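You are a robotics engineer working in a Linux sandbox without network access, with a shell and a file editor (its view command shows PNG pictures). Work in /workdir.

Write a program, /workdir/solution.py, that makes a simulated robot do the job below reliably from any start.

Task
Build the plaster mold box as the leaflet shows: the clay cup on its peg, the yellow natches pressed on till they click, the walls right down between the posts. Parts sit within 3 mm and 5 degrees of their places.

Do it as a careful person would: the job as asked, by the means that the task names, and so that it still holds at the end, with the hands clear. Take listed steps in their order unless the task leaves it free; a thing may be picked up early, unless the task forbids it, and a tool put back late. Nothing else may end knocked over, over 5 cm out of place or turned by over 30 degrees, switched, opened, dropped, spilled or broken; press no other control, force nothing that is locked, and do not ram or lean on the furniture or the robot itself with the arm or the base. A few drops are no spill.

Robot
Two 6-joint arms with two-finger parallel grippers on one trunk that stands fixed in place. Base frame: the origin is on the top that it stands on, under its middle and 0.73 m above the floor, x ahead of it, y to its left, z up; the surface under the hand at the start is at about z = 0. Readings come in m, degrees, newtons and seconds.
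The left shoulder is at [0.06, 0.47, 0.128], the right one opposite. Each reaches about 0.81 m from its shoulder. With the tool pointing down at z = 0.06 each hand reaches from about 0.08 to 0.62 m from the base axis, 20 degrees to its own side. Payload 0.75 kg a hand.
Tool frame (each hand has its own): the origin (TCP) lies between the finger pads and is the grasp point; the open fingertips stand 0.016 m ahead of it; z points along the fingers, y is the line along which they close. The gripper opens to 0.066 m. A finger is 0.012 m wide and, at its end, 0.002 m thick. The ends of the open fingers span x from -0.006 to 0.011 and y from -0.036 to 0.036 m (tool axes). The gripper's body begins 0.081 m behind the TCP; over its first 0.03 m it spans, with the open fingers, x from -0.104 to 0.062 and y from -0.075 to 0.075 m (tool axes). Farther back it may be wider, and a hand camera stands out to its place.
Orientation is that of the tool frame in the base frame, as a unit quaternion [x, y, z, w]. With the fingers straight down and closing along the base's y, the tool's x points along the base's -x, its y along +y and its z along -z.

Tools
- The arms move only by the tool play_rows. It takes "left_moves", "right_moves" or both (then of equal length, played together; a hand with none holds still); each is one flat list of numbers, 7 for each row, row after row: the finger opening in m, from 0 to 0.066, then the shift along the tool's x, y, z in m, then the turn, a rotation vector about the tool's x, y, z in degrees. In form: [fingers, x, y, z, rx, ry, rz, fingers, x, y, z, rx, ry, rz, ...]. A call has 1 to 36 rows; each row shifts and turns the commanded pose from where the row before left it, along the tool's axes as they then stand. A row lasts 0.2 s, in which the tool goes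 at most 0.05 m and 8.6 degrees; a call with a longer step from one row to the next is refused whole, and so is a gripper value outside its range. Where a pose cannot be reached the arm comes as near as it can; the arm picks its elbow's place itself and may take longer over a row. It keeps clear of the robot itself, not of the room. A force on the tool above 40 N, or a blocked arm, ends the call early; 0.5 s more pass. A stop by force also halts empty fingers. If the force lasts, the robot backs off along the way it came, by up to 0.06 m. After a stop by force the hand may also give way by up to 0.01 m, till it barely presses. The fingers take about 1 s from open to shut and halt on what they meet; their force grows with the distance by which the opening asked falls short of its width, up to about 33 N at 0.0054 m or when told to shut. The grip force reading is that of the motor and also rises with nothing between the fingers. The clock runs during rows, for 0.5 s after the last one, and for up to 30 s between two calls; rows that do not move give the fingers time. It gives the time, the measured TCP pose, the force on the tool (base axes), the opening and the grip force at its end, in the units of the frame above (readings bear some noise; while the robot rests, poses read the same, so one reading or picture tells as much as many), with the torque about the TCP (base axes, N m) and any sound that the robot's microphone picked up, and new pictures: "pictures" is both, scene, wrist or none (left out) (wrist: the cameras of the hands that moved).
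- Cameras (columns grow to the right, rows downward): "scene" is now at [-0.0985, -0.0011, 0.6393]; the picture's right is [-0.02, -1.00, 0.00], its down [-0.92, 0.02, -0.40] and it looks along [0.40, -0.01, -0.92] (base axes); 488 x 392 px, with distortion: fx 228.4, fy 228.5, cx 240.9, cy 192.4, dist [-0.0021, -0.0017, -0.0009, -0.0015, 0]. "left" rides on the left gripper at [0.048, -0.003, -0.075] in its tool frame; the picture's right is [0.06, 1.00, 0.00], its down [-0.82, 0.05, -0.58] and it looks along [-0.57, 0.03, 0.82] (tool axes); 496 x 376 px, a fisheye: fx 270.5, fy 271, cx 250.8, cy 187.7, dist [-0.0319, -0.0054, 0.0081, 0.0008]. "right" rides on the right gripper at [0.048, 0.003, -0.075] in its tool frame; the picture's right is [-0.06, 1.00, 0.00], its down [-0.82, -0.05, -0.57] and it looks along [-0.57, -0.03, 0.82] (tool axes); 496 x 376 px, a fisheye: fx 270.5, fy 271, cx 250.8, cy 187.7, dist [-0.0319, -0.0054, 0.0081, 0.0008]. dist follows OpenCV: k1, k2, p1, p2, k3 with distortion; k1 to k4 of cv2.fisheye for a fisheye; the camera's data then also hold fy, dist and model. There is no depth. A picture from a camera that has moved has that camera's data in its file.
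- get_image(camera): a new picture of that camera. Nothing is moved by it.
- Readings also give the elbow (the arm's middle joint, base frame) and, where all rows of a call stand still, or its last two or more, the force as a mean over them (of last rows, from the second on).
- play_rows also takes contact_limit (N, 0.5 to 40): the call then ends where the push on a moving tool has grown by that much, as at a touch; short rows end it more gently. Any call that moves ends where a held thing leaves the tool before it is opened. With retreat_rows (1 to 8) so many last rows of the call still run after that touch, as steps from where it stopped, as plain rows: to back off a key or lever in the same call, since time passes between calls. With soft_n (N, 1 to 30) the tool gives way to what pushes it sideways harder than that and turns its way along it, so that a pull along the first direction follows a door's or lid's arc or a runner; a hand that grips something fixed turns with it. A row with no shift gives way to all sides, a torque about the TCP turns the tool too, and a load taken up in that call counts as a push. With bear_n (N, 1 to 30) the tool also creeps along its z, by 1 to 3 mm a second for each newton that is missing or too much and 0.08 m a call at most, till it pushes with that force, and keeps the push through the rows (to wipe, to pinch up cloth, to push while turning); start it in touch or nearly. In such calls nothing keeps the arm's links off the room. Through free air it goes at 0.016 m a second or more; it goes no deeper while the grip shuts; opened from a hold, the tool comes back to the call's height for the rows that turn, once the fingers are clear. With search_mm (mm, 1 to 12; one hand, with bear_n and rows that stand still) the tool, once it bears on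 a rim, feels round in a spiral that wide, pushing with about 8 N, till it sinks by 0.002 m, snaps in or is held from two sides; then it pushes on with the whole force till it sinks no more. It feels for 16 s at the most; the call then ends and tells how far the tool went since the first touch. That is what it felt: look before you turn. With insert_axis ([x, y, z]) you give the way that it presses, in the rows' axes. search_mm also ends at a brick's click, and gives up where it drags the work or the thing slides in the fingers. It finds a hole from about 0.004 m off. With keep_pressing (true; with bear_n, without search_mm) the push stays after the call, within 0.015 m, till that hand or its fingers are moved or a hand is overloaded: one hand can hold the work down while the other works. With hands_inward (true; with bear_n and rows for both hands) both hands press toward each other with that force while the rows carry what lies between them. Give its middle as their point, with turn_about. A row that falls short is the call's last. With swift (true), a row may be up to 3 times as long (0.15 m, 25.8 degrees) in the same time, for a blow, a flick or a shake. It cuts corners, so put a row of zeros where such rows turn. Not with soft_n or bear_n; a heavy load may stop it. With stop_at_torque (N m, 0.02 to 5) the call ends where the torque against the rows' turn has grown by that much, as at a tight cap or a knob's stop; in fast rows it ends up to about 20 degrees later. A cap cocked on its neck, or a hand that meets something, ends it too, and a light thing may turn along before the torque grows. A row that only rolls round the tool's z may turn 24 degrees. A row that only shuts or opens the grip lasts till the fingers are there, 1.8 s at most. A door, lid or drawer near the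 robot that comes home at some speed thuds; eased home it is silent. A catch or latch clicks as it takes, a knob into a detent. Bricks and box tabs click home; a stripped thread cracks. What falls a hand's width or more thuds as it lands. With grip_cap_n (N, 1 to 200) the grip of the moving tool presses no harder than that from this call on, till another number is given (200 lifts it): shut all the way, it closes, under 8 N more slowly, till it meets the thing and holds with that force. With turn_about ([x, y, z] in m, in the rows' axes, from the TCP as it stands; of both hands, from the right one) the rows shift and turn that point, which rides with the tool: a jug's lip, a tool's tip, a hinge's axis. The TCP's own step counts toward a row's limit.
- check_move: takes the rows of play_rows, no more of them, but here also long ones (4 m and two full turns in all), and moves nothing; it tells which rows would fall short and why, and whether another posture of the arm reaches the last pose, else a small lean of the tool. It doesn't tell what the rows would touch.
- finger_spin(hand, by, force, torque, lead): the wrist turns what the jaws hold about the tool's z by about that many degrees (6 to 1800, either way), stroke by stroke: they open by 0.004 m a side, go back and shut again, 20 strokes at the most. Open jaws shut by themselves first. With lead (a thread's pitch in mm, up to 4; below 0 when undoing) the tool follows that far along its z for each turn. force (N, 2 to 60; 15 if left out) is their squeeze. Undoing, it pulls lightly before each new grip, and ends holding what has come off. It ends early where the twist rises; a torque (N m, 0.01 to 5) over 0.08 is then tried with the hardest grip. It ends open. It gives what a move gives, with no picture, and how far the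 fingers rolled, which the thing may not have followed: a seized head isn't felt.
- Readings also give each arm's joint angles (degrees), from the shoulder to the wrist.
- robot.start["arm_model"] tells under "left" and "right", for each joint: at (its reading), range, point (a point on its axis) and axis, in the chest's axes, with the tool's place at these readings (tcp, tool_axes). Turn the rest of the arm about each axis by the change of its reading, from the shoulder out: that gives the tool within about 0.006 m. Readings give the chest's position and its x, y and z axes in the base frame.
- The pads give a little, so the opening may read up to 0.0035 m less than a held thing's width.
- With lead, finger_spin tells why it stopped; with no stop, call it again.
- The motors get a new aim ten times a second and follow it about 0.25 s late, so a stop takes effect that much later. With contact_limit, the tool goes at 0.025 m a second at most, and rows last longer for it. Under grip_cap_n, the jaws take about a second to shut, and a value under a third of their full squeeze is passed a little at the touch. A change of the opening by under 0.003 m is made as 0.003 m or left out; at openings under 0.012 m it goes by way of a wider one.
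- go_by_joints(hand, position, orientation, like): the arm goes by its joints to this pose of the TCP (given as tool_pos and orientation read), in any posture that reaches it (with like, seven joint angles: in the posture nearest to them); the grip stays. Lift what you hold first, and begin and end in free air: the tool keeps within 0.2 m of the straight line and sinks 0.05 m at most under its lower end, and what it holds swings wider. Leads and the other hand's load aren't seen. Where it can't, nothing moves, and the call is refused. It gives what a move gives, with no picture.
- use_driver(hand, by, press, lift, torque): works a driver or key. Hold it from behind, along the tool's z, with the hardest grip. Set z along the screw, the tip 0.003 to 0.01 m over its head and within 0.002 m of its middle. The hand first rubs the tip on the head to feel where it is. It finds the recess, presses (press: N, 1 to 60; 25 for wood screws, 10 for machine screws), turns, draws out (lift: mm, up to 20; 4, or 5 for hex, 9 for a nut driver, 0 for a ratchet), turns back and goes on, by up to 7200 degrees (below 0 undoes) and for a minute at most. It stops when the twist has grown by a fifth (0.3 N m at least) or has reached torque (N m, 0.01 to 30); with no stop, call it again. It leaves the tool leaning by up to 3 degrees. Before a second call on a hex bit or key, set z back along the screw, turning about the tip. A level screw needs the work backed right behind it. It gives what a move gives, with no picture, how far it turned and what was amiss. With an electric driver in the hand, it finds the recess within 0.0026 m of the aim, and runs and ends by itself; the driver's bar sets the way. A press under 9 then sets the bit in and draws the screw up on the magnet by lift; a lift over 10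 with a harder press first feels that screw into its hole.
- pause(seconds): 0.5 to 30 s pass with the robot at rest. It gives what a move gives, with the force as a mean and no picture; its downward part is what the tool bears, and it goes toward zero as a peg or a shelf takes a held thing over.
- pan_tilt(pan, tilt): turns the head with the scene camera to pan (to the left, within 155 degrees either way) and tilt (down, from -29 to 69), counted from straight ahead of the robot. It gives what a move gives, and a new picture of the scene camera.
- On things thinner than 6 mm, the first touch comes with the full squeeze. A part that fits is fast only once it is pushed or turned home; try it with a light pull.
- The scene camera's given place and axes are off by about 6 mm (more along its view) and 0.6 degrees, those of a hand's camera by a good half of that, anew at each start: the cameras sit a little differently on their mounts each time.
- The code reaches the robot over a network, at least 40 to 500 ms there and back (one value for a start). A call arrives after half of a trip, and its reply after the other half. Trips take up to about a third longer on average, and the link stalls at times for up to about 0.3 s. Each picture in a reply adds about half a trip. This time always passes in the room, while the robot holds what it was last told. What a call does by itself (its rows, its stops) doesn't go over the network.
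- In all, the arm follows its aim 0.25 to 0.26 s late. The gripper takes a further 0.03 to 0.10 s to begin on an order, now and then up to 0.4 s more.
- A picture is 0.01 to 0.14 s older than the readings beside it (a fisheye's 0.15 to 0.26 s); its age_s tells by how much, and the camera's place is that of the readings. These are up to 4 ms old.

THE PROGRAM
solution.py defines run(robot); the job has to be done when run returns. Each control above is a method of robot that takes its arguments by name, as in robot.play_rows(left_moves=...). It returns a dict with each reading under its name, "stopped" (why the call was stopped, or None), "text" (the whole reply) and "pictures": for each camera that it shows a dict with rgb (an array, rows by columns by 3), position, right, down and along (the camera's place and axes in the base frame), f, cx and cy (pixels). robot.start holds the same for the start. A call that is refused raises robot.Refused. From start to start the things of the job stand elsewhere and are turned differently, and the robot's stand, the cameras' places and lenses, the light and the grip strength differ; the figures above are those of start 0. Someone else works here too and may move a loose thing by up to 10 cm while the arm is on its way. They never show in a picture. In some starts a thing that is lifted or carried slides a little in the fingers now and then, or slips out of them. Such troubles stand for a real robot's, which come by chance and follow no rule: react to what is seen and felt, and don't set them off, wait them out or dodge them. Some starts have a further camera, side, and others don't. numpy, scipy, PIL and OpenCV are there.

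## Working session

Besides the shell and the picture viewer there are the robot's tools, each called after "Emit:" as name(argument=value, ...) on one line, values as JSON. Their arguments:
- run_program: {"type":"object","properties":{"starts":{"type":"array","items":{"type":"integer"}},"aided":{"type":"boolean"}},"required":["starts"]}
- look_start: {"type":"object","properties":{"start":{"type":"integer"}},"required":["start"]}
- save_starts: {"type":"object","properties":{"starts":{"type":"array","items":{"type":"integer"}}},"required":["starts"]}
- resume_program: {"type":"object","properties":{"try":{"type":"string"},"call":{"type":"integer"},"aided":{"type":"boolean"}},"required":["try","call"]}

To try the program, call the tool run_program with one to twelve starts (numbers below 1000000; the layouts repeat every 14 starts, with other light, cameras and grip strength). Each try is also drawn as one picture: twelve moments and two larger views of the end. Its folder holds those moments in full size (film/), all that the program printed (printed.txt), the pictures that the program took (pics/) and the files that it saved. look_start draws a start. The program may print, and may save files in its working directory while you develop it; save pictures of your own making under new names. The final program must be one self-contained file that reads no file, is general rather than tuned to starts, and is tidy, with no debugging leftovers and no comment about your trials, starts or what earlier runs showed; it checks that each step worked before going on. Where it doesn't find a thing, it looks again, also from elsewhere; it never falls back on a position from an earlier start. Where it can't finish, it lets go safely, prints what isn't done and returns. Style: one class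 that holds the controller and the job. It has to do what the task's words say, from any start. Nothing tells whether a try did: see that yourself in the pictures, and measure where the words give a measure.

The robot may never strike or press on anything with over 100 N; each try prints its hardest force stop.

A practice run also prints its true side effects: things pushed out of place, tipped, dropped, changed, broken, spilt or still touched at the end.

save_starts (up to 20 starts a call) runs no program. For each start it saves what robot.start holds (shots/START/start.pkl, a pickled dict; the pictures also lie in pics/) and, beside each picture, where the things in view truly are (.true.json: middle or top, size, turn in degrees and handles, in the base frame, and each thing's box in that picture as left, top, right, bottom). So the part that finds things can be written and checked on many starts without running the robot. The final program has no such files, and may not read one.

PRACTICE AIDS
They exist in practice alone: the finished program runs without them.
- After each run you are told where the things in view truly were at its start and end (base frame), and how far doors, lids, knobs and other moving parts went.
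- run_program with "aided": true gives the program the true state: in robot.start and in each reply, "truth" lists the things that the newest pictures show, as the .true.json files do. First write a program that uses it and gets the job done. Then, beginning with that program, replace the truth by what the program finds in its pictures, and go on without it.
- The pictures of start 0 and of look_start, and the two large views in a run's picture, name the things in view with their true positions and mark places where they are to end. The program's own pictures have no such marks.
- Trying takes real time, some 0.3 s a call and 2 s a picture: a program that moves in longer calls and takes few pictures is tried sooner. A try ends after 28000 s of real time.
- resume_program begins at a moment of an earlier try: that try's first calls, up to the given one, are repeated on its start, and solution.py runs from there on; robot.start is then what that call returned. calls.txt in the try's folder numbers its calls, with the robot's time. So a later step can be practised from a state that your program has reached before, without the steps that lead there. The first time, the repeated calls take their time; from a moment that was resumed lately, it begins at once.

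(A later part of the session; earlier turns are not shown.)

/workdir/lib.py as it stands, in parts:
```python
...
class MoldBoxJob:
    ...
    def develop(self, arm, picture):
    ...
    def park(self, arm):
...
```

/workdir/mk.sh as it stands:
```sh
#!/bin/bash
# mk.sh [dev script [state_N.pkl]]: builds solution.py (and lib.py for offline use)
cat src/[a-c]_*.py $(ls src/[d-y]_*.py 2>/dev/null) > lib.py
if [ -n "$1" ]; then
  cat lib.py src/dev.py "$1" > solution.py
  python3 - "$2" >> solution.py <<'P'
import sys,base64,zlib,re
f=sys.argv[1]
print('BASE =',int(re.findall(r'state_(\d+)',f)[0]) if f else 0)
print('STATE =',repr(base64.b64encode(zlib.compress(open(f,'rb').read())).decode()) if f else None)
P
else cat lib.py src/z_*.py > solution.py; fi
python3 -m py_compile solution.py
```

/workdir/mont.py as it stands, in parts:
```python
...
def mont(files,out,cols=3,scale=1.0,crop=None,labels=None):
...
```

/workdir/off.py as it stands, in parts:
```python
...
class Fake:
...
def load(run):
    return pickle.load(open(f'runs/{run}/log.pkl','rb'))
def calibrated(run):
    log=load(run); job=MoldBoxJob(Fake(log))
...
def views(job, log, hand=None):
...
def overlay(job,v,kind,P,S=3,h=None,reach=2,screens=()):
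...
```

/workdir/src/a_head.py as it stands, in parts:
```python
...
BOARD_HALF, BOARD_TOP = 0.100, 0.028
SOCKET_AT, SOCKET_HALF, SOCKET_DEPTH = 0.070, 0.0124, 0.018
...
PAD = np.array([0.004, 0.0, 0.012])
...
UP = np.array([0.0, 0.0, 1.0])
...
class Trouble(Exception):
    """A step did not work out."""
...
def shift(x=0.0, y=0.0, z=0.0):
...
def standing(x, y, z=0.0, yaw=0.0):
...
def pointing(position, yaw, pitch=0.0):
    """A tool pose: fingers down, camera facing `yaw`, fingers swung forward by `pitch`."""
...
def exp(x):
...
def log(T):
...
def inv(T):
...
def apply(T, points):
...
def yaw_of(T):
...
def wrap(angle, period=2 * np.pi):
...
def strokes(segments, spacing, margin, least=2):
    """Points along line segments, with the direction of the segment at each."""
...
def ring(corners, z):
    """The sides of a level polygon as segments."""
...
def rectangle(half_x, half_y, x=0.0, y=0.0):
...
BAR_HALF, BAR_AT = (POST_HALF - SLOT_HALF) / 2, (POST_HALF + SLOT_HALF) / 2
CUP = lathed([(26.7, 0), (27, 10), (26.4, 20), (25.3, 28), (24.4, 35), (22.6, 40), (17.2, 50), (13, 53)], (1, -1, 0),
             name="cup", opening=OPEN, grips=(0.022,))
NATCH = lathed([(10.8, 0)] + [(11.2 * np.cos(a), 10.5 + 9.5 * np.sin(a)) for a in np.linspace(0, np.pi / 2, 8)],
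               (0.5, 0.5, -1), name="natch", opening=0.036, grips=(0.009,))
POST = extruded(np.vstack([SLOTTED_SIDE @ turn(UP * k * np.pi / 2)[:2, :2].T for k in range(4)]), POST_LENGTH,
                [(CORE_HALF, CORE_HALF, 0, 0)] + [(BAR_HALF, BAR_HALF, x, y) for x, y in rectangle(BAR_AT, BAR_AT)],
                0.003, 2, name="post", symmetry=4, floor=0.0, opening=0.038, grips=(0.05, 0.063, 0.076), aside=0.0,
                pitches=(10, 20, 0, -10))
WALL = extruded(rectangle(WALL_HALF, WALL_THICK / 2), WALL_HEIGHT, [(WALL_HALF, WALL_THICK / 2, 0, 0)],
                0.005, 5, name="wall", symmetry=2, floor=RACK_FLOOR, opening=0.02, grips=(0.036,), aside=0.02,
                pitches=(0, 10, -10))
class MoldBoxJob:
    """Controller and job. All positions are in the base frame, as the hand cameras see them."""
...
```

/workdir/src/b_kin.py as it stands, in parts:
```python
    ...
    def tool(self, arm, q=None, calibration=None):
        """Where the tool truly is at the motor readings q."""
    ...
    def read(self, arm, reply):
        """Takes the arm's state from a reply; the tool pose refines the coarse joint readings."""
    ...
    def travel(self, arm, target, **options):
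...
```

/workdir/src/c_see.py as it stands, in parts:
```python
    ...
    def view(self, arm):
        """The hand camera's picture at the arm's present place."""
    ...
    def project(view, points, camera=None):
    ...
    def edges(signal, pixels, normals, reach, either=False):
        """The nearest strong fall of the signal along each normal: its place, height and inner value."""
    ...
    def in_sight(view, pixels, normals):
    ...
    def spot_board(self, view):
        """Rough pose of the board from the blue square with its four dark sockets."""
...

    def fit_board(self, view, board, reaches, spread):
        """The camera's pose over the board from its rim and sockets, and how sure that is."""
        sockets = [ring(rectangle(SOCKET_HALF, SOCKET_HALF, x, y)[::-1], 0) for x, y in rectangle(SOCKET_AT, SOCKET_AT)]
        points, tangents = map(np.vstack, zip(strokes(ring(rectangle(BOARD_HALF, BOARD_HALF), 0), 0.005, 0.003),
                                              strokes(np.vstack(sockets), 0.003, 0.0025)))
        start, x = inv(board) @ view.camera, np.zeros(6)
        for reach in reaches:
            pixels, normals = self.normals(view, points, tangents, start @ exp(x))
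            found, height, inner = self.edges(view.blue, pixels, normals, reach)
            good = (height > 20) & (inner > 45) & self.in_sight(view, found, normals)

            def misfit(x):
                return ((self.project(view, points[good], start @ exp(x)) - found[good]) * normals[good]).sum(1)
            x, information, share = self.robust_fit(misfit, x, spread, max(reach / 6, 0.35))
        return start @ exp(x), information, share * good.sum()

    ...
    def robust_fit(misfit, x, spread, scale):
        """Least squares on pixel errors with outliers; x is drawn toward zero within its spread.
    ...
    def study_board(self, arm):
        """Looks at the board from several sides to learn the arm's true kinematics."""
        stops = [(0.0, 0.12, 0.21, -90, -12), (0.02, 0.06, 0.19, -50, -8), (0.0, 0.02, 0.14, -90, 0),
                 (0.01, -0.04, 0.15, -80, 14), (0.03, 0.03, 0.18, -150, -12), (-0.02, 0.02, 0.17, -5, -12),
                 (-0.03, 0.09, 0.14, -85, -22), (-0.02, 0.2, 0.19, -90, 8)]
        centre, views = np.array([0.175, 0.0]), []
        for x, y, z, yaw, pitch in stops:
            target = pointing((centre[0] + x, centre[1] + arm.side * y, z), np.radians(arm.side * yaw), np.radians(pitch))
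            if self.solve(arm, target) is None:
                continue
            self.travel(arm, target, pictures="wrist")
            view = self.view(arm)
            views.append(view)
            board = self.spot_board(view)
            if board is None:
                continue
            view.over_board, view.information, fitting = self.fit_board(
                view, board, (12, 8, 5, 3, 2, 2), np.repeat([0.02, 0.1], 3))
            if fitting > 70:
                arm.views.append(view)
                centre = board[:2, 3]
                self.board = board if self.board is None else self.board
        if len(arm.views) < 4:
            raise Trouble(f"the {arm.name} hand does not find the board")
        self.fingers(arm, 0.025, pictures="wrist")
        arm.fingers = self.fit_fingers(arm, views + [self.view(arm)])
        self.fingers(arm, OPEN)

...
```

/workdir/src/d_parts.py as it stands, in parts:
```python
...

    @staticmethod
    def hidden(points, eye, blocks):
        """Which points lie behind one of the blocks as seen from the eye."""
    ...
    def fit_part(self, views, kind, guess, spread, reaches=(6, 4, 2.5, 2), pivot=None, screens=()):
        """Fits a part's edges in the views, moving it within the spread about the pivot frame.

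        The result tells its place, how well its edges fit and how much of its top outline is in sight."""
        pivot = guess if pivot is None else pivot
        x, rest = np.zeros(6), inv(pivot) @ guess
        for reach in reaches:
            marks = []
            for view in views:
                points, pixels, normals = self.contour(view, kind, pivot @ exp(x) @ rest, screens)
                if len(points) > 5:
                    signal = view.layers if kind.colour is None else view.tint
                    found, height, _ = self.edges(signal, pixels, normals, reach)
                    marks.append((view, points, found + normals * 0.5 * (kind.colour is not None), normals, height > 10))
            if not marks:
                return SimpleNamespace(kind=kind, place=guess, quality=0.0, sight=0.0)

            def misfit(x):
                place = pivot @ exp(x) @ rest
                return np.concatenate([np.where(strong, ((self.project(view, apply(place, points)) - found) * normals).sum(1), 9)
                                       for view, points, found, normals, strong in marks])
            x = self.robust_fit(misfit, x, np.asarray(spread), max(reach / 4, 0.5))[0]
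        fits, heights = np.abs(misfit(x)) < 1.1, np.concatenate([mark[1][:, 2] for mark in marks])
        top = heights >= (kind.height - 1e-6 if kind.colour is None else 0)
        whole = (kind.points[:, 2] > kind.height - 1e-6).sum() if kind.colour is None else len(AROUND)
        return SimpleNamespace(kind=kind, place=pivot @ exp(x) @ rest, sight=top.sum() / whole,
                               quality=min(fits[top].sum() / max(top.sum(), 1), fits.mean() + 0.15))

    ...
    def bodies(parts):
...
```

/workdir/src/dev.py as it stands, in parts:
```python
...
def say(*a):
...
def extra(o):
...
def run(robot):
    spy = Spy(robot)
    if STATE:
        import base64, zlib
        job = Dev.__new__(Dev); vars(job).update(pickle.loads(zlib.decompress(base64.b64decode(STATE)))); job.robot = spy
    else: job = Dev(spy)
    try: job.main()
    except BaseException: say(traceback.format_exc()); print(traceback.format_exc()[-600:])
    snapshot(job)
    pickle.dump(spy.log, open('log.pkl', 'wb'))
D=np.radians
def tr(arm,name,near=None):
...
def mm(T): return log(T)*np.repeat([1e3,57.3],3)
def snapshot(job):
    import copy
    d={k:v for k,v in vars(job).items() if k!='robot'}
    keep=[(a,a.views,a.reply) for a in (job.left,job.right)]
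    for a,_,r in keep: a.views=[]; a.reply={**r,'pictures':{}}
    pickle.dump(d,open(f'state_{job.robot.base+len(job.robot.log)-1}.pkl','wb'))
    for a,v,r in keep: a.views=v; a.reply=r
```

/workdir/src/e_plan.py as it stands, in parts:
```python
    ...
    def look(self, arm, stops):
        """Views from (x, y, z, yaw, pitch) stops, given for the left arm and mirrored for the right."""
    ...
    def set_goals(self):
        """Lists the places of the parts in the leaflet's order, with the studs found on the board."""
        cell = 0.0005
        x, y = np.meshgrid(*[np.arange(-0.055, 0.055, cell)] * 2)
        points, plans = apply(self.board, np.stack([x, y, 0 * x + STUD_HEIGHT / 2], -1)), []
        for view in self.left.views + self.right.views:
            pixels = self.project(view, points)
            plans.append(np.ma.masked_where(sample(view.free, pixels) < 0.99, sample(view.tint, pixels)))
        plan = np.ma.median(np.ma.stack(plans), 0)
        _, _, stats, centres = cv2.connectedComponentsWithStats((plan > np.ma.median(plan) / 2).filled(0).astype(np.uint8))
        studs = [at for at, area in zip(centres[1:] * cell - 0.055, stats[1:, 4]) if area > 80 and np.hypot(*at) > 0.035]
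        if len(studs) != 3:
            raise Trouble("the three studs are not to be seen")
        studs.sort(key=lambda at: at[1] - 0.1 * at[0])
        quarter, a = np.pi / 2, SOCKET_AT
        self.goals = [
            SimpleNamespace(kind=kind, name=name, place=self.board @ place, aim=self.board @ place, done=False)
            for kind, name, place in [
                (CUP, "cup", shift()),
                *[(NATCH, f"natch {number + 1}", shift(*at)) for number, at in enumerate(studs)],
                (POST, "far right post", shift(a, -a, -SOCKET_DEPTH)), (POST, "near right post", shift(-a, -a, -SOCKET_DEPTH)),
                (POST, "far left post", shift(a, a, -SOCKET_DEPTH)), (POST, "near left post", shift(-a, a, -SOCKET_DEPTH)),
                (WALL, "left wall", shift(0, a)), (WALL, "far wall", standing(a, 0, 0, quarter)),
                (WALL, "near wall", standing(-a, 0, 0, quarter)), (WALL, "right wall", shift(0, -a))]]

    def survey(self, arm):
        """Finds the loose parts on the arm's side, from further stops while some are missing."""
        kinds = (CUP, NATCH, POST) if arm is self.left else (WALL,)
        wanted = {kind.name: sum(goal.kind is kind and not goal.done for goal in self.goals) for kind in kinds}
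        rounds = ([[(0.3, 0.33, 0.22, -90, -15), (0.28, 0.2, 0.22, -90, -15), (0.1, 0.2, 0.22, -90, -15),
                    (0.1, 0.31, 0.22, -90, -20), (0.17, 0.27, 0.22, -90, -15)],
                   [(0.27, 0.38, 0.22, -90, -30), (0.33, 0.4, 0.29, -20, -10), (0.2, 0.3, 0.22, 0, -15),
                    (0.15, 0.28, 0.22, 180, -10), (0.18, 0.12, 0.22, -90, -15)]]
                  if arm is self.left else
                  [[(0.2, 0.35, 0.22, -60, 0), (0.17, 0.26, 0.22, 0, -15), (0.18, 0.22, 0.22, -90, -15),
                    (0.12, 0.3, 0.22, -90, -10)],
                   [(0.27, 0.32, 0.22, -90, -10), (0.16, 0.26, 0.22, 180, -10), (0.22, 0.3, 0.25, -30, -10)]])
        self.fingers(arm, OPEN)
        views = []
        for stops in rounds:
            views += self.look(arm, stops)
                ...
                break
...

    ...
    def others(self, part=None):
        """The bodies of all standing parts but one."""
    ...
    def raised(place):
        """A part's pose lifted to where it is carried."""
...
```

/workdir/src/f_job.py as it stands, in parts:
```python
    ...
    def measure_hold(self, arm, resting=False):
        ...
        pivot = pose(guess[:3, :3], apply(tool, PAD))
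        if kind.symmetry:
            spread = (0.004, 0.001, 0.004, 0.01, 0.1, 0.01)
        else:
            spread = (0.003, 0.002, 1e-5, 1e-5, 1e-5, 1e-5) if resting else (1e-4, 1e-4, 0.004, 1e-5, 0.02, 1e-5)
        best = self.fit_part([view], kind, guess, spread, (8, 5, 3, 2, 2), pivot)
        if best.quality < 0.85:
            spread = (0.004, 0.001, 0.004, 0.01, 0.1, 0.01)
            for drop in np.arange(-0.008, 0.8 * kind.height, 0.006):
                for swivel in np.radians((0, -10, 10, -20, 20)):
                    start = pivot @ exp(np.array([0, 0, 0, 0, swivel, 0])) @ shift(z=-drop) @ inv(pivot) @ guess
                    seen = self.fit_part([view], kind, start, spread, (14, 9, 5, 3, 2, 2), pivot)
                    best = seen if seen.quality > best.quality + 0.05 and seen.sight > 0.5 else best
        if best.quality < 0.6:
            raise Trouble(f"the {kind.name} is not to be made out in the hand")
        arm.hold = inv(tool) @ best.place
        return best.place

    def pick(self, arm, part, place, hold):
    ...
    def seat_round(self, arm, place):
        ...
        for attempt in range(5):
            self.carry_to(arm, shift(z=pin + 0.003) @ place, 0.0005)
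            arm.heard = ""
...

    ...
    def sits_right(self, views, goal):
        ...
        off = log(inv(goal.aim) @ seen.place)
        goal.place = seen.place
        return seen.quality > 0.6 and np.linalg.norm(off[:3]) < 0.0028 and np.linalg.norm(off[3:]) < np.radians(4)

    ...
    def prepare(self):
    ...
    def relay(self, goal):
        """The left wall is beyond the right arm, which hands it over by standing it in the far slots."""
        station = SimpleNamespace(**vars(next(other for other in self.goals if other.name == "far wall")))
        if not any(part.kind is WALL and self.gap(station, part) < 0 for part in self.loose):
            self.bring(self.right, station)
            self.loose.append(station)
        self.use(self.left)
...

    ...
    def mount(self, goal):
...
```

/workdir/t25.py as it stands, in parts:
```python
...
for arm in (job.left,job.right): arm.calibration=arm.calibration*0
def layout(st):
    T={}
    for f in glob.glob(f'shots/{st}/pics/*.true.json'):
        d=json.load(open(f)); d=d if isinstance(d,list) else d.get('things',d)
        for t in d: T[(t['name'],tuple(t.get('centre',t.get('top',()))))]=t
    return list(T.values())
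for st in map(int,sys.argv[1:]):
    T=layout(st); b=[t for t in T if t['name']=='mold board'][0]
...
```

```bash
cd /workdir && python3 - <<'E'
import re
s=open('t25.py').read()
a=s.index('def layout'); b=s.index('for st in map')
s=s[:a]+'''def layout(st):
    T={}
    for n,k,o in load(f'013_start{st}' if st else '011_start0')[:(99 if st else 29)]:
        for t in o.get('truth',[]): T[(t['name'],tuple(t.get('centre',t.get('top',()))))]=t
    return list(T.values())
'''+s[b:]
open('t25.py','w').write(s)
E
(OMP_NUM_THREADS=1 python3 t25.py 0 1 2 3 4 5 6 & OMP_NUM_THREADS=1 python3 t25.py 7 8 9 10 11 12; wait)
```

```text
0 13 c p-0 h22 17/17 | n p-0 h9 17/15 | n p-0 h9 17/16 | n p-0 h9 17/16 | p p20 h50 17/17 | p p10 h50 17/16 | p p10 h50 17/17 | p p10 h50 17/17 | w p-0 h36 17/17 | w p-0 h36 14/17 | w p-0 h36 14/17 | w p-0 h36 17/17
7 13 c p-0 h22 17/17 | n p-0 h9 17/15 | n p-0 h9 17/16 | n p-0 h9 11/16 | p p20 h50 17/17 | p p10 h50 17/16 | p p10 h50 16/17 | p p20 h50 17/17 | w p-0 h36 17/17 | w p-0 h36 14/17 | w p-0 h36 14/17 | w p-0 h36 17/17
1 13 c p-0 h22 17/17 | n p-0 h9 17/15 | n p-0 h9 17/16 | n p-12 h9 17/16 | p p20 h50 17/17 | p p10 h50 17/16 | p p10 h50 17/17 | p p10 h50 17/17 | w p-0 h36 17/17 | w p-0 h36 14/17 | w p-0 h36 14/17 | w p-0 h36 17/17
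8 14 c p-0 h22 17/17 | n p-0 h9 17/17 | n p12 h9 17/17 | n p-12 h9 17/16 | p p10 h50 17/17 | p p-0 h50 17/17 | p p10 h50 17/17 | p p10 h50 17/17 | w p-0 h36 17/17 | w p-0 h36 14/17 | w p-0 h36 13/17 | w p-0 h36 17/17
2 14 c p-0 h22 17/17 | n p-0 h9 17/15 | n p-0 h9 17/16 | n p-0 h9 15/16 | p p20 h50 17/17 | p p10 h50 16/16 | p p20 h50 17/17 | p p20 h50 17/17 | w p-0 h36 17/17 | w p-0 h36 14/17 | w p-0 h36 14/17 | w p-0 h36 17/17
9 14 c p-0 h22 17/17 | n p-0 h9 17/15 | n p-0 h9 17/16 | n p-12 h9 17/16 | p p20 h50 17/17 | p p10 h50 17/16 | p p10 h50 17/17 | p p20 h50 10/17 | w p-0 h36 17/17 | w p-0 h36 14/17 | w p-0 h36 14/17 | w p-0 h36 17/17
3 14 c p-0 h22 17/17 | n p-0 h9 17/15 | n p-0 h9 17/16 | n p-0 h9 17/16 | p p20 h50 17/17 | p p10 h50 16/16 | p p10 h50 17/17 | p p10 h50 11/17 | w p-0 h36 17/17 | w p-0 h36 14/17 | w p-0 h36 17/17 | w p-0 h36 16/17
10 13 c p-0 h22 17/17 | n p-0 h9 17/15 | n p-0 h9 17/16 | n p12 h9 16/17 | p p20 h50 17/17 | p p10 h50 17/16 | p p10 h50 17/17 | p p20 h50 16/17 | w p-0 h36 17/17 | w p-0 h36 14/17 | w p-0 h36 14/17 | w p-0 h36 17/17
4 13 c p-0 h22 17/17 | n p-0 h9 17/15 | n p-0 h9 17/16 | n p-0 h9 17/16 | p p20 h50 17/17 | p p10 h50 17/16 | p p10 h50 17/17 | p p10 h50 17/17 | w p-0 h36 17/17 | w p-0 h36 14/17 | w p-0 h36 17/17 | w p-0 h36 11/17
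11 13 c p-0 h22 17/17 | n p-0 h9 17/15 | n p-0 h9 17/16 | n p-0 h9 17/16 | p p20 h50 17/17 | p p10 h50 17/16 | p p10 h50 17/17 | p p-10 h50 12/17 | w p-0 h36 17/17 | w p-0 h36 14/17 | w p-0 h36 14/17 | w p-0 h36 17/17
5 15 c p-0 h22 17/17 | n p-0 h9 17/15 | n p-0 h9 17/16 | n p-0 h9 17/16 | p p20 h50 17/17 | p p10 h50 17/16 | p p10 h50 17/17 | p p20 h50 16/17 | w p-0 h36 17/17 | w p-0 h36 14/17 | w p-0 h36 13/17 | w p-0 h36 17/17
12 15 c p-0 h22 17/17 | n p-0 h9 17/17 | n p-0 h9 17/16 | n p-0 h9 17/16 | p p10 h50 17/17 | p p-0 h50 17/17 | p p10 h50 17/17 | p p10 h50 17/17 | w p-0 h36 17/17 | w p-0 h36 14/17 | w p-0 h36 13/17 | w p-0 h36 17/17
6 14 c p-0 h22 17/17 | n p-0 h9 17/17 | n p-0 h9 16/16 | n p-12 h9 17/16 | p p10 h50 17/17 | p p-0 h50 17/17 | p p10 h50 17/17 | p p-10 h50 12/17 | w p-0 h36 17/17 | w p-0 h36 15/17 | w p-0 h36 14/17 | w p-0 h36 17/17
```

```bash
cd /workdir; df -h . | tail -1; du -sh runs/013_start1 runs/013_start1/*; ls runs/013_start1/pics | head -5; head -8 runs/013_start1/calls.txt | cut -c1-200
cat > e7.py <<'E'
NAMES={'cup':'clay cup model','natch':'yellow natch','post':'corner post','wall':'cottle wall'}
class Dev(MoldBoxJob):
    def n(s): return s.robot.base+len(s.robot.log)-1
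    def truth(s,arm,kind,P):
        c=apply(P,(0,0,kind.height/2)); t=tr(arm,NAMES[kind.name],c)
        return t
    def measure_hold(s,arm,resting=False):
        kind=arm.held.kind; h0=arm.hold
        try: P=super().measure_hold(arm,resting)
        except Trouble: say(s.n(),'   HOLD LOST w',arm.width,extra(arm.reply),s.truth(arm,kind,s.tool(arm)@h0)); raise
        d=mm(inv(h0)@arm.hold); rel=mm(inv(s.place)@P) if getattr(s,'place',None) is not None and np.linalg.norm((P-s.place)[:2,3])<0.02 else ''
        say(s.n(),'   hold'+(' SLID' if np.linalg.norm(d[:3])>2.5 or np.abs(d[3:]).max()>2.5 else ''),d.round(1),'q %.2f'%s.q,'w',arm.width,'at',rel.round(1) if len(rel) else '',extra(arm.reply) or '',s.truth(arm,kind,P) or '')
        return P
    def fit_part(s,*a,**k):
        r=super().fit_part(*a,**k); s.q=r.quality; s.last=r; return r
    def pick(s,arm,part,place,hold):
        G=inv(hold); s.place=None
        say(s.n(),'PICK',arm.name,part.kind.name,mm(place)[[0,1,2,5]].round(),'pitch %.0f h %.0f'%(np.degrees(np.arcsin(G[0,2])),apply(G,PAD)[2]*1e3),'t',arm.reply['time_s'])
        super().pick(arm,part,place,hold)
    def recheck(s,arm,part,place):
        P=super().recheck(arm,part,place); say(s.n(),'   recheck',mm(inv(place)@P)[[0,1,5]].round(1),'q %.2f s %.2f'%(s.q,s.last.sight)); return P
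    def carry_to(s,arm,place,tolerance,hold=None):
        n=s.n(); super().carry_to(arm,place,tolerance,hold)
        say(s.n(),'   carried',s.n()-n,mm(inv(place)@s.tool(arm)@(arm.hold if hold is None else hold)).round(1))
    def seat_round(s,arm,place): s.place=place; super().seat_round(arm,place)
    def seat_post(s,arm,place): s.place=place; super().seat_post(arm,place)
    def seat_wall(s,arm,place): s.place=place; super().seat_wall(arm,place)
    def sits_right(s,views,goal):
        ok=super().sits_right(views,goal)
        say(s.n(),'SITS',goal.name,ok,mm(inv(goal.aim)@goal.place).round(1),'q %.2f s %.2f'%(s.q,s.last.sight),s.truth(views[-1].arm,goal.kind,goal.aim) or ''); return ok
    def survey(s,arm):
        super().survey(arm); say(s.n(),'SURVEY',arm.name,[(p.kind.name,*(p.place[:2,3]*1e3).round().astype(int).tolist()) for p in s.loose])
    def recover(s,arm):
        if arm is s.left: say(s.n(),'TROUBLE',repr(sys.exc_info()[1]),extra(s.robot.log[-1][2]))
        super().recover(arm)
    def main(s):
        if not s.goals: s.prepare(); say('board',s.board[:2,3]*1e3)
        for goal in s.goals:
            if not goal.done: snapshot(s); s.mount(goal)
        for arm in (s.left,s.right): s.park(arm)
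        say('END',s.left.reply['time_s'])
import sys
E
python3 - <<'E'
s=open('/workdir/src/dev.py').read()
s=s.replace("    pickle.dump(spy.log, open('log.pkl', 'wb'))","""    for n,k,o in spy.log:
        for p in o.get('pictures',{}).values(): p['rgb']=p['rgb'] if n=='start' else None
    pickle.dump(spy.log, open('log.pkl', 'wb'))""")
open('/workdir/src/dev.py','w').write(s)
E
./mk.sh e7.py
```

```text
/dev/vda        252G  2.3G   79G   3% /
31M	runs/013_start1
000_left.json
000_left.png
000_right.json
000_right.png
000_scene.json
1 0.9 s go_by_joints
2 6.3 s play_rows
3 7.4 s go_by_joints
4 10.9 s play_rows
5 14.9 s play_rows
6 19.1 s play_rows
7 23.1 s play_rows
8 26.1 s play_rows
```

Emit:
run_program(starts=[1], aided=true)

```text
start 1: the program ran to its end; ended at 232 s after 70 calls; force stops 1, the hardest at 40 N; side effects: mold natch0 is still touched; picture: runs/014_start1/film.png
truly, at the start (base frame, m): clay cup model middle [0.022, 0.157, 0.027], turned -123.0 degrees; corner post middle [0.166, 0.21, 0.049], turned -115.0 degrees; corner post middle [0.246, 0.132, 0.049], turned -102.0 degrees; corner post middle [0.17, 0.257, 0.049], turned -79.0 degrees; corner post middle [0.317, 0.283, 0.049], turned -105.0 degrees; cottle wall middle [0.146, -0.193, 0.05], turned 2.0 degrees; cottle wall middle [0.148, -0.239, 0.05], turned 2.0 degrees; cottle wall middle [0.149, -0.285, 0.05], turned 2.0 degrees; cottle wall middle [0.151, -0.331, 0.05], turned 2.0 degrees; yellow natch middle [0.137, 0.147, 0.01], turned 116.0 degrees; yellow natch middle [0.16, 0.34, 0.01], turned 102.0 degrees; yellow natch middle [-0.003, 0.361, 0.01], turned 96.0 degrees; mold box leaflet middle [0.41, -0.146, 0.133], turned -97.0 degrees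; mold board middle [0.174, -0.017, 0.02], turned -90.0 degrees; wall rack middle [0.148, -0.262, 0.012], turned -88.0 degrees; kit box leaflet middle [0.648, 0.033, 0.133], turned 90.0 degrees
truly, at the end (base frame, m): clay cup model middle [0.158, 0.01, 0.087], turned -110.0 degrees; corner post middle [0.166, 0.21, 0.049], turned -115.0 degrees; corner post middle [0.247, 0.136, 0.049], turned -94.0 degrees; corner post middle [0.17, 0.257, 0.049], turned -79.0 degrees; cottle wall middle [0.146, -0.193, 0.05], turned 2.0 degrees; cottle wall middle [0.148, -0.239, 0.05], turned 2.0 degrees; cottle wall middle [0.149, -0.285, 0.05], turned 2.0 degrees; cottle wall middle [0.151, -0.331, 0.05], turned 2.0 degrees; yellow natch middle [0.195, -0.029, 0.085], turned 142.0 degrees; yellow natch middle [0.16, 0.34, 0.01], turned 102.0 degrees; yellow natch middle [-0.003, 0.361, 0.01], turned 96.0 degrees; mold board middle [0.166, 0.004, 0.054], turned -92.0 degrees; mold box leaflet middle [0.41, -0.146, 0.133], turned -97.0 degrees; wall rack middle [0.148, -0.262, 0.012], turned -88.0 degrees; totem leaflet middle [0.275, -0.751, 0.133], turned 0.0 degrees
natch 1: the natch is not to be made out in the hand
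done: snapshot(s); s.mount(goal)
                                   ~~~~~~~^^^^^^
  File "solution.py", line 1122, in mount
    self.recover(arm)
    ~~~~~~~~~~~~^^^^^
  File "solution.py", line 1199, in recover
    super().recover(arm)
    ~~~~~~~~~~~~~~~^^^^^
  File "solution.py", line 1101, in recover
    self.travel(arm, self.raised(arm.held.place) @ inv(arm.hold))
    ~~~~~~~~~~~^^^^^^^^^^^^^^^^^^^^^^^^^^^^^^^^^^^^^^^^^^^^^^^^^^
  File "solution.py", line 378, in travel
    raise Trouble(f"the {arm.name} arm was stopped on its way")
<run_path>.Trouble: the left arm was stopped on its way
```

```bash
cd /workdir && cut -c1-260 runs/014_start1/dev.txt | head -40; ls runs/014_start1/pics | tail -8
```

```text
32 SURVEY left [('cup', 16, 156), ('natch', -8, 360), ('natch', 155, 338), ('natch', 131, 145), ('post', 165, 255), ('post', 161, 207), ('post', 240, 129), ('post', 312, 281)]
board [168.07 -19.18]
32 PICK left cup [ 16. 156.   0. -90.] pitch -0 h 22 t 125.5
34    recheck [ 0.   0.6 -0. ] q 1.00 s 1.00
35    recheck [-0.1  0.6 -0. ] q 1.00 s 1.00
38    carried 3 [ 0.4 -0.5 -0.  -0.2 -0.2 -0.2]
39    hold [-0.4  0.3 -0.6  0.1  1.8 -0. ] q 0.03 w 0.0516 at   [22, 157, 27, -123.0, 0]
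40    hold [-0.1  0.1 -0.4  0.1  2.  -0. ] q 0.05 w 0.0516 at   [23, 159, 151, -123.0, 0]
41    hold [ 0.  -0.  -0.4  0.  -0.  -0. ] q 0.85 w 0.0516 at   [172, -15, 150, -108.0, 3]
48    carried 7 [ 1.2  0.1 -0.6  0.  -0.2 -0. ]
49    hold SLID [-1.1 -0.   0.3  0.   2.5 -0. ] q 0.03 w 0.0516 at [-0.5  0.4 -0.4 -0.   2.3  0.1]  [174, -16, 55, -108.0, 0]
52 SITS cup True [ 0.2  0.8  0.7  0.  -0.  -0. ] q 0.91 s 2.00 [174, -16, 55, -108.0, 0]
52 PICK left natch [131. 145.  -0. -75.] pitch -0 h 9 t 182.3
54    recheck [-1.1  0.6 -0. ] q 1.00 s 1.00
55    recheck [ 0.5 -0.1 -0. ] q 0.92 s 1.00
57    carried 2 [ 0.8 -0.2  0.2 -0.   0.  -0.3]
58    hold SLID [ 0.7 -0.  -4.3 -0.  11.   0. ] q 0.95 w 0.0208 at   [137, 147, 10, 116.0, 0]
59    hold [ 0.   0.   0.1  0.  -0.2  0. ] q 0.92 w 0.0208 at   [137, 149, 140, 116.0, 0]
60    hold [-1.7 -0.2  1.6  0.  -1.3  0. ] q 0.20 w 0.0208 at   [208, -51, 139, 146.0, 11]
67    carried 7 [ 0.7  0.4  2.4  0.1 -0.   0.2]
68    HOLD LOST w 0.0208 ['heard: snap'] [210, -53, 38, 150.0, 0]
68 TROUBLE Trouble('the natch is not to be made out in the hand') ['heard: snap']
Traceback (most recent call last):
  File "solution.py", line 1116, in mount
    self.bring(self.right if goal.kind is WALL else self.left, goal)
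    ~~~~~~~~~~^^^^^^^^^^^^^^^^^^^^^^^^^^^^^^^^^^^^^^^^^^^^^^^^^^^^^^
  File "solution.py", line 1082, in bring
    self.insert(arm, goal)
    ~~~~~~~~~~~^^^^^^^^^^^
  File "solution.py", line 1038, in insert
    {"post": self.seat_post, "wall": self.seat_wall}.get(kind.name, self.seat_round)(arm, place)
    ~~~~~~~~~~~~~~~~~~~~~~~~~~~~~~~~~~~~~~~~~~~~~~~~~~~~~~~~~~~~~~~~~~~~~~~~~~~~~~~~^^^^^^^^^^^^
  File "solution.py", line 1189, in seat_round
    def seat_round(s,arm,place): s.place=place; super().seat_round(arm,place)
                                                ~~~~~~~~~~~~~~~~~~^^^^^^^^^^^
  File "solution.py", line 980, in seat_round
    if self.measure_hold(arm)[2, 3] < place[2, 3] + 0.003 and (kind is CUP or "snap" in arm.heard):
       ~~~~~~~~~~~~~~~~~^^^^^
  File "solution.py", line 1173, in measure_hold
    try: P=super().measure_hold(arm,resting)
085_left.json
085_left.png
087_left.json
087_left.png
096_left.json
096_left.png
097_left.json
097_left.png
```

```bash
cd /workdir && python3 - <<'E'
s=open('off.py').read()
s=s.replace("""    return pickle.load(open(f'runs/{run}/log.pkl','rb'))
""","""    import glob
    from PIL import Image
    L=pickle.load(open(f'runs/{run}/log.pkl','rb'))
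    pics=[(h,p) for n,k,o in L[1:] for h,p in o.get('pictures',{}).items()]
    if pics and pics[0][1]['rgb'] is None:
        F=sorted((f for f in glob.glob(f'runs/{run}/pics/*.png') if '/000_' not in f),key=lambda f:int(f.split('/')[-1].split('_')[0]))[-len(pics):]
        assert len(F)==len(pics),(len(F),len(pics))
        for f,(h,p) in zip(F,pics): p['file']=f; p['rgb']=np.array(Image.open(f).convert('RGB')); assert h in f
    return L
def restore(run,n=None):
    import glob
    L=load(run); job=MoldBoxJob.__new__(MoldBoxJob)
    F=sorted(glob.glob(f'runs/{run}/state_*.pkl'),key=lambda f:int(f.split('_')[-1][:-4]))
    f=[f for f in F if n is None or int(f.split('_')[-1][:-4])<=n][-1]
    vars(job).update(pickle.load(open(f,'rb'))); job.robot=Fake(L)
    K={k.name:k for k in (CUP,NATCH,POST,WALL)}
    for p in job.loose+job.goals: p.kind=K[p.kind.name]
    return job,L
def view_at(job,L,i,hand=None):
    o=L[i][2]; hand=hand or list(o['pictures'])[0]; arm=getattr(job,hand); job.read(arm,o); return job.develop(arm,o['pictures'][hand])
""")
open('off.py','w').write(s)
s=open('src/dev.py').read()
s=s.replace("job.robot = spy\n","job.robot = spy; K={k.name:k for k in (CUP,NATCH,POST,WALL)}; [setattr(p,'kind',K[p.kind.name]) for p in job.loose+job.goals+[a.held for a in (job.left,job.right) if a.held]]\n")
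s=s.replace("if k!='robot'}","if k not in ('robot','last')}").replace("print(traceback.format_exc()[-600:])","print(traceback.format_exc()[-200:])")
open('src/dev.py','w').write(s)
E
cat > t26.py <<'E'
from off import *
from mont import mont
job,L=restore('014_start1'); ims=[]
for i,kind,h in [(39,CUP,.022),(40,CUP,.022),(41,CUP,.022),(49,CUP,.022),(58,NATCH,.009),(59,NATCH,.009),(60,NATCH,.009),(68,NATCH,.009)]:
    v=view_at(job,L,i); v.free[:]=1; T=job.tool(v.arm); hold=shift(*PAD)@inv(pointing((0,0,h),0,0))
    p=job.fit_part([v],kind,T@hold,(0.003,0.002,1e-5,1e-5,1e-5,1e-5),(8,5,3,2,2)); print(i,p.quality,log(inv(T@hold)@p.place)[:3]*1e3)
    ims.append(overlay(job,v,kind,p.place,reach=3))
mont(ims,'v/a.png',4)
E
python3 t26.py
```

```text
39 0.75 [-0.62  0.21  0.  ]
40 0.65 [-0.58  0.24  0.  ]
41 0.7166666666666667 [-0.67  0.25  0.  ]
49 0.5833333333333334 [-1.49  0.18  0.  ]
58 0.6666666666666666 [-0.96  0.51 -0.  ]
59 0.55 [-0.83  0.29 -0.  ]
60 0.8833333333333333 [-1.57  0.12 -0.  ]
68 0.48333333333333334 [5.41 0.48 0.  ]
```

View /workdir/v/a.png

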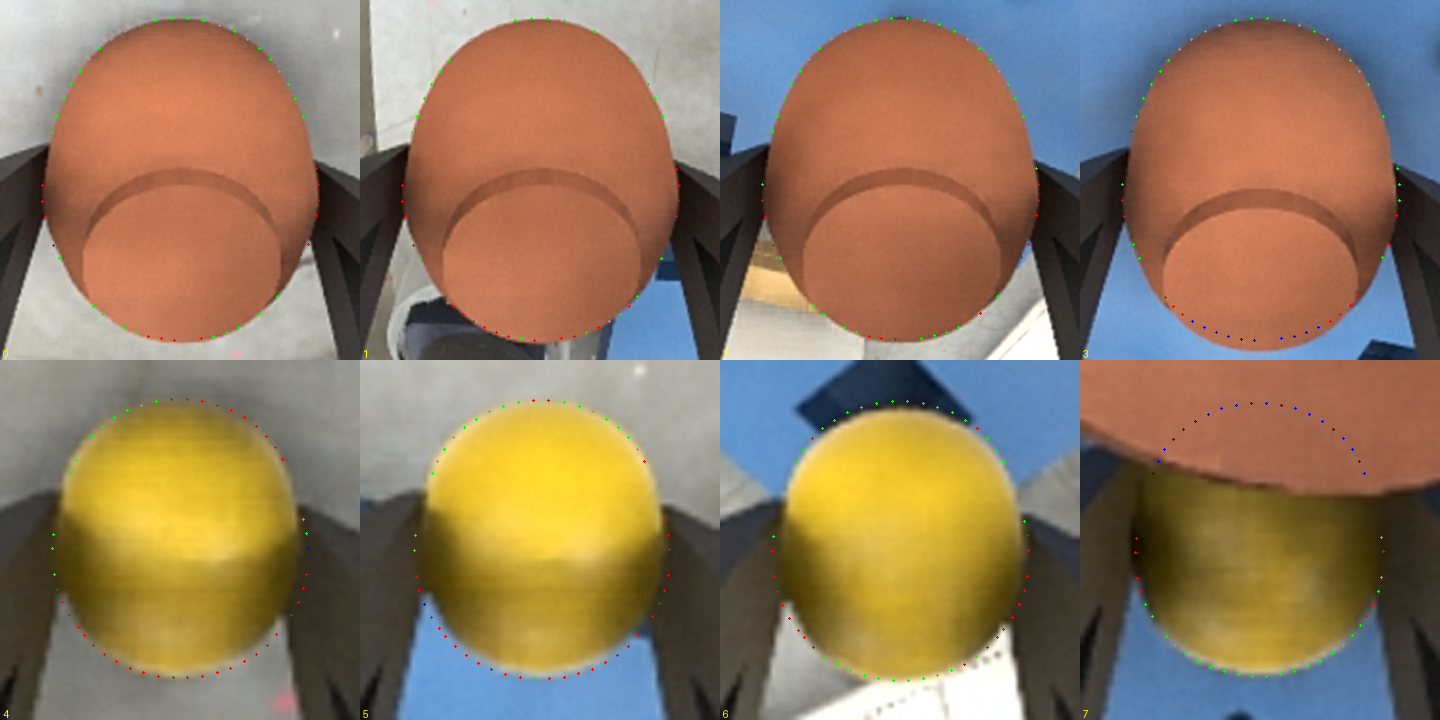

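```bash
cd /workdir && python3 - <<'E'
s=open('src/a_head.py').read()
s=s.replace("(22.6, 40), (17.2, 50), (13, 53)]","(22.6, 40), (17.2, 50), (14.3, 53.5)]").replace("(26.4, 20), (25.3, 28), (24.4, 35)","(26.2, 20), (25.1, 28), (24.1, 35)")
open('src/a_head.py','w').write(s)

s=open('src/d_parts.py').read()
s=s.replace("""        x, rest = np.zeros(6), inv(pivot) @ guess
""","""        x, rest = np.zeros(6), inv(pivot) @ guess
        nearest = min(np.linalg.norm(view.camera[:3, 3] - apply(guess, UP * kind.height / 2)) for view in views)
        tolerance = max(1.1, 0.17 / nearest) if kind.colour is not None else 1.1
""")
s=s.replace("max(reach / 4, 0.5))[0]","max(reach / 4, tolerance / 2.2))[0]").replace("np.abs(misfit(x)) < 1.1,","np.abs(misfit(x)) < tolerance,")
open('src/d_parts.py','w').write(s)

s=open('src/c_see.py').read()
a=s.index('    def fit_board'); b=s.index('    @staticmethod\n    def robust_fit')
s=s[:a]+'''    def fit_board(self, view, board, reaches, spread, pivot, screens=()):
        """The board's pose from its rim and sockets, moved within the spread about the pivot frame.

        Also returns how sure that is, how many edge points fit and how many should be in sight."""
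        sockets = [ring(rectangle(SOCKET_HALF, SOCKET_HALF, x, y)[::-1], 0) for x, y in rectangle(SOCKET_AT, SOCKET_AT)]
        points, tangents = map(np.vstack, zip(strokes(ring(rectangle(BOARD_HALF, BOARD_HALF), 0), 0.005, 0.003),
                                              strokes(np.vstack(sockets), 0.003, 0.0025)))
        shown = ~self.hidden(apply(board, points), view.camera[:3, 3], screens)
        points, tangents, x = points[shown], tangents[shown], np.zeros(6)

        def camera(x):
            return inv(board) @ pivot @ exp(x) @ inv(pivot) @ view.camera
        for reach in reaches:
            pixels, normals = self.normals(view, points, tangents, camera(x))
            found, height, inner = self.edges(view.blue, pixels, normals, reach)
            good = (height > 20) & (inner > 45) & self.in_sight(view, found, normals)

            def misfit(x):
                return ((self.project(view, points[good], camera(x)) - found[good]) * normals[good]).sum(1)
            x, information, share = self.robust_fit(misfit, x, np.asarray(spread), max(reach / 6, 0.35))
        return SimpleNamespace(place=view.camera @ inv(camera(x)), information=information, fitting=share * good.sum(),
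                               sight=self.in_sight(view, pixels, normals).sum())

'''+s[b:]
s=s.replace("""            view.over_board, view.information, fitting = self.fit_board(
                view, board, (12, 8, 5, 3, 2, 2), np.repeat([0.02, 0.1], 3))
            if fitting > 70:
""","""            seen = self.fit_board(view, board, (12, 8, 5, 3, 2, 2), np.repeat([0.02, 0.1], 3), view.camera)
            view.over_board, view.information = inv(seen.place) @ view.camera, seen.information
            if seen.fitting > 70:
""")
open('src/c_see.py','w').write(s)

s=open('src/e_plan.py').read()
s=s.replace("place=self.board @ place, aim=self.board @ place, done=False)","on_board=place, place=self.board @ place, done=False)").replace("goal.aim","goal.place")
s=s.replace('''    def survey(self''','''    def track_board(self, arm):
        """Follows the board, which stands loose; where it is not as expected, it is sought from above."""
        spread = (0.002, 0.002, 3e-4, 0.002, 0.002, 0.01)

        def fit(view, board, reaches):
            screens = self.others()
            if arm.held:
                screens += self.bodies([SimpleNamespace(kind=arm.held.kind, place=self.tool(arm) @ arm.hold)])
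            return self.fit_board(view, board, reaches, spread, board, screens)
        seen = fit(self.view(arm), self.board, (6, 4, 2.5, 2))
        if seen.fitting < 0.45 * seen.sight - 5:
            start, spread = self.tool(arm), (0.01, 0.01, 3e-4, 0.002, 0.002, 0.1)
            for stop in [(0.175, 0.12, 0.22, -90, -12), (0.18, 0.03, 0.22, -90, -12), (0.2, 0.06, 0.22, -40, -8)]:
                views = self.look(arm, [stop])
                board = self.spot_board(views[0]) if views else None
                seen = None if board is None else fit(views[0], board, (12, 8, 5, 3, 2, 2))
                if seen and seen.fitting > 60:
                    break
            else:
                raise Trouble("the board is not to be found")
            self.travel(arm, start)
        self.board = standing(*seen.place[:2, 3], BOARD_TOP, yaw_of(self.board) + wrap(
            yaw_of(seen.place) - yaw_of(self.board), np.pi / 2))
        for goal in self.goals:
            goal.place = self.board @ goal.on_board
        return seen

    def survey(self''')
open('src/e_plan.py','w').write(s)

s=open('src/f_job.py').read()
a=s.index('        if kind.symmetry:\n            spread'); b=s.index('        arm.hold = inv(tool) @ best.place')
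s=s[:a]+'''        if kind.symmetry:
            spread = (0.004, 0.001, 0.004, 0.01, 0.1, 0.01)
        elif resting:
            spread = (0.003, 0.002, 1e-5, 1e-5, 1e-5, 1e-5)
        else:
            spread = (1e-4, 1e-4, 0.004, 1e-5, 0.1 if kind is CUP else 1e-5, 1e-5)
        screens = [] if kind.symmetry else self.others()
        best = self.fit_part([view], kind, guess, spread, (8, 5, 3, 2, 2), pivot, screens)
        if best.quality < (0.85 if kind.symmetry else 0.7) and not resting:
            for drop in np.arange(-0.006, 0.8 * kind.height, 0.006):
                for swivel in np.radians((0,) if kind is NATCH else (0, -10, 10, -20, 20)):
                    start = pivot @ exp(np.array([0, 0, 0, 0, swivel, 0])) @ shift(z=-drop) @ inv(pivot) @ guess
                    seen = self.fit_part([view], kind, start, spread, (14, 9, 5, 3, 2, 2), pivot, screens)
                    best = seen if seen.quality > best.quality + 0.05 and seen.sight > 0.5 else best
        if best.quality < 0.5:
            raise Trouble(f"the {kind.name} is not to be made out in the hand")
'''+s[b:]
s=s.replace('''            if self.measure_hold(arm)[2, 3] < place[2, 3] + 0.003 and (kind is CUP or "snap" in arm.heard):
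''','''            if "snap" in arm.heard if kind is NATCH else self.measure_hold(arm)[2, 3] < place[2, 3] + 0.003:
''')
s=s.replace("self.carry_to(arm, shift(z=pin + 0.003) @ place, 0.0005)","self.carry_to(arm, shift(z=pin + 0.003) @ place, 0.0008)")
s=s.replace('''        self.measure_hold(arm)
        {"post"''','''        self.measure_hold(arm)
        turned = inv(goal.place) @ place
        self.track_board(arm)
        place = goal.place @ turned
        self.travel(arm, self.raised(place) @ inv(arm.hold)) if np.linalg.norm((self.tool(arm) @ arm.hold - place)[:2, 3]) > 0.005 else None
        {"post"''')
s=s.replace("goal.aim","goal.place").replace("        goal.place = seen.place\n","")
s=s.replace('''        station = SimpleNamespace(**vars(next(other for other in self.goals if other.name == "far wall")))
''','''        station = next(other for other in self.goals if other.name == "far wall")
''').replace("self.loose.append(station)","self.loose.append(SimpleNamespace(kind=WALL, place=station.place))")
open('src/f_job.py','w').write(s)

s=open('e7.py').read()
s=s.replace("mm(inv(goal.aim)@goal.place)","mm(inv(goal.place)@s.last.place)").replace("goal.aim","goal.place")
s=s.replace("    def survey(s","""    def track_board(s,arm):
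        b=s.board; seen=super().track_board(arm); say(s.n(),'   board',mm(inv(b)@seen.place).round(1),round(seen.fitting),seen.sight)
    def survey(s""")
s=s.replace("r=super().fit_part(*a,**k); s.q=r.quality; s.last=r; return r","r=super().fit_part(*a,**k); s.q=r.quality; s.last=r; s.qs.append(r.quality); return r")
s=s.replace("kind=arm.held.kind; h0=arm.hold\n","kind=arm.held.kind; h0=arm.hold; s.qs=[0]\n").replace("d.round(1),'q %.2f'%s.q,","d.round(1),'q %.2f%s'%(max(s.qs),'*'*(len(s.qs)>2)),").replace("class Dev(MoldBoxJob):\n","class Dev(MoldBoxJob):\n    qs=[]\n")
open('e7.py','w').write(s)
E
./mk.sh e7.py && python3 t26.py
```

```text
39 0.9333333333333333 [-0.59  0.15  0.  ]
40 0.85 [-0.49  0.15  0.  ]
41 0.9333333333333333 [-0.64  0.11  0.  ]
49 0.6666666666666666 [-1.53  0.19  0.  ]
58 0.8833333333333333 [-1.08  0.46 -0.  ]
59 0.8166666666666667 [-0.91  0.3  -0.  ]
60 0.9333333333333333 [-1.58  0.14 -0.  ]
68 0.55 [5.35 0.48 0.  ]
```

Emit:
run_program(starts=[1], aided=true)

```text
start 1: the program ran to its end; ended at 961 s after 281 calls; force stops 4, the hardest at 42 N; side effects: none; picture: runs/015_start1/film.png
truly, at the start (base frame, m): clay cup model middle [0.022, 0.157, 0.027], turned -123.0 degrees; corner post middle [0.166, 0.21, 0.049], turned -115.0 degrees; corner post middle [0.246, 0.132, 0.049], turned -102.0 degrees; corner post middle [0.17, 0.257, 0.049], turned -79.0 degrees; corner post middle [0.317, 0.283, 0.049], turned -105.0 degrees; cottle wall middle [0.146, -0.193, 0.05], turned 2.0 degrees; cottle wall middle [0.148, -0.239, 0.05], turned 2.0 degrees; cottle wall middle [0.149, -0.285, 0.05], turned 2.0 degrees; cottle wall middle [0.151, -0.331, 0.05], turned 2.0 degrees; yellow natch middle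 [0.137, 0.147, 0.01], turned 116.0 degrees; yellow natch middle [0.16, 0.34, 0.01], turned 102.0 degrees; yellow natch middle [-0.003, 0.361, 0.01], turned 96.0 degrees; mold box leaflet middle [0.41, -0.146, 0.133], turned -97.0 degrees; mold board middle [0.174, -0.017, 0.02], turned -90.0 degrees; wall rack middle [0.148, -0.262, 0.012], turned -88.0 degrees; kit box leaflet middle [0.648, 0.033, 0.133], turned 90.0 degrees
truly, at the end (base frame, m): clay cup model middle [0.174, -0.017, 0.055], turned -110.0 degrees; corner post middle [0.101, 0.238, 0.012], turned -103.0 degrees; corner post middle [0.239, 0.132, 0.049], turned -102.0 degrees; corner post middle [0.244, -0.086, 0.059], turned -90.0 degrees; corner post middle [0.317, 0.283, 0.049], turned -105.0 degrees; cottle wall middle [0.146, -0.193, 0.05], turned 2.0 degrees; cottle wall middle [0.148, -0.239, 0.05], turned 2.0 degrees; cottle wall middle [0.149, -0.285, 0.05], turned 2.0 degrees; cottle wall middle [0.151, -0.331, 0.05], turned 2.0 degrees; yellow natch middle [0.21, -0.053, 0.038], turned 149.0 degrees; yellow natch middle [0.21, 0.019, 0.038], turned 180.0 degrees; yellow natch middle [0.138, 0.019, 0.038], turned 9.0 degrees; mold board middle [0.174, -0.017, 0.02], turned -90.0 degrees; wall rack middle [0.148, -0.262, 0.012], turned -88.0 degrees; mold box leaflet middle [0.41, -0.146, 0.133], turned -97.0 degrees; totem leaflet middle [0.275, -0.751, 0.133], turned 0.0 degrees
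cup: the cup is no longer where it was
far right post: the far right post does not sit right
far right post: the left arm was stopped on its way
far right post: the left arm was stopped on its way
far right post: the left arm was stopped on its way
far right post: the left arm was stopped on its way
               ~~~~~~~^^^^^^
  File "solution.py", line 1164, in mount
    raise Trouble(f"the {goal.name} could not be put in place")
<run_path>.Trouble: the far right post could not be put in place
```

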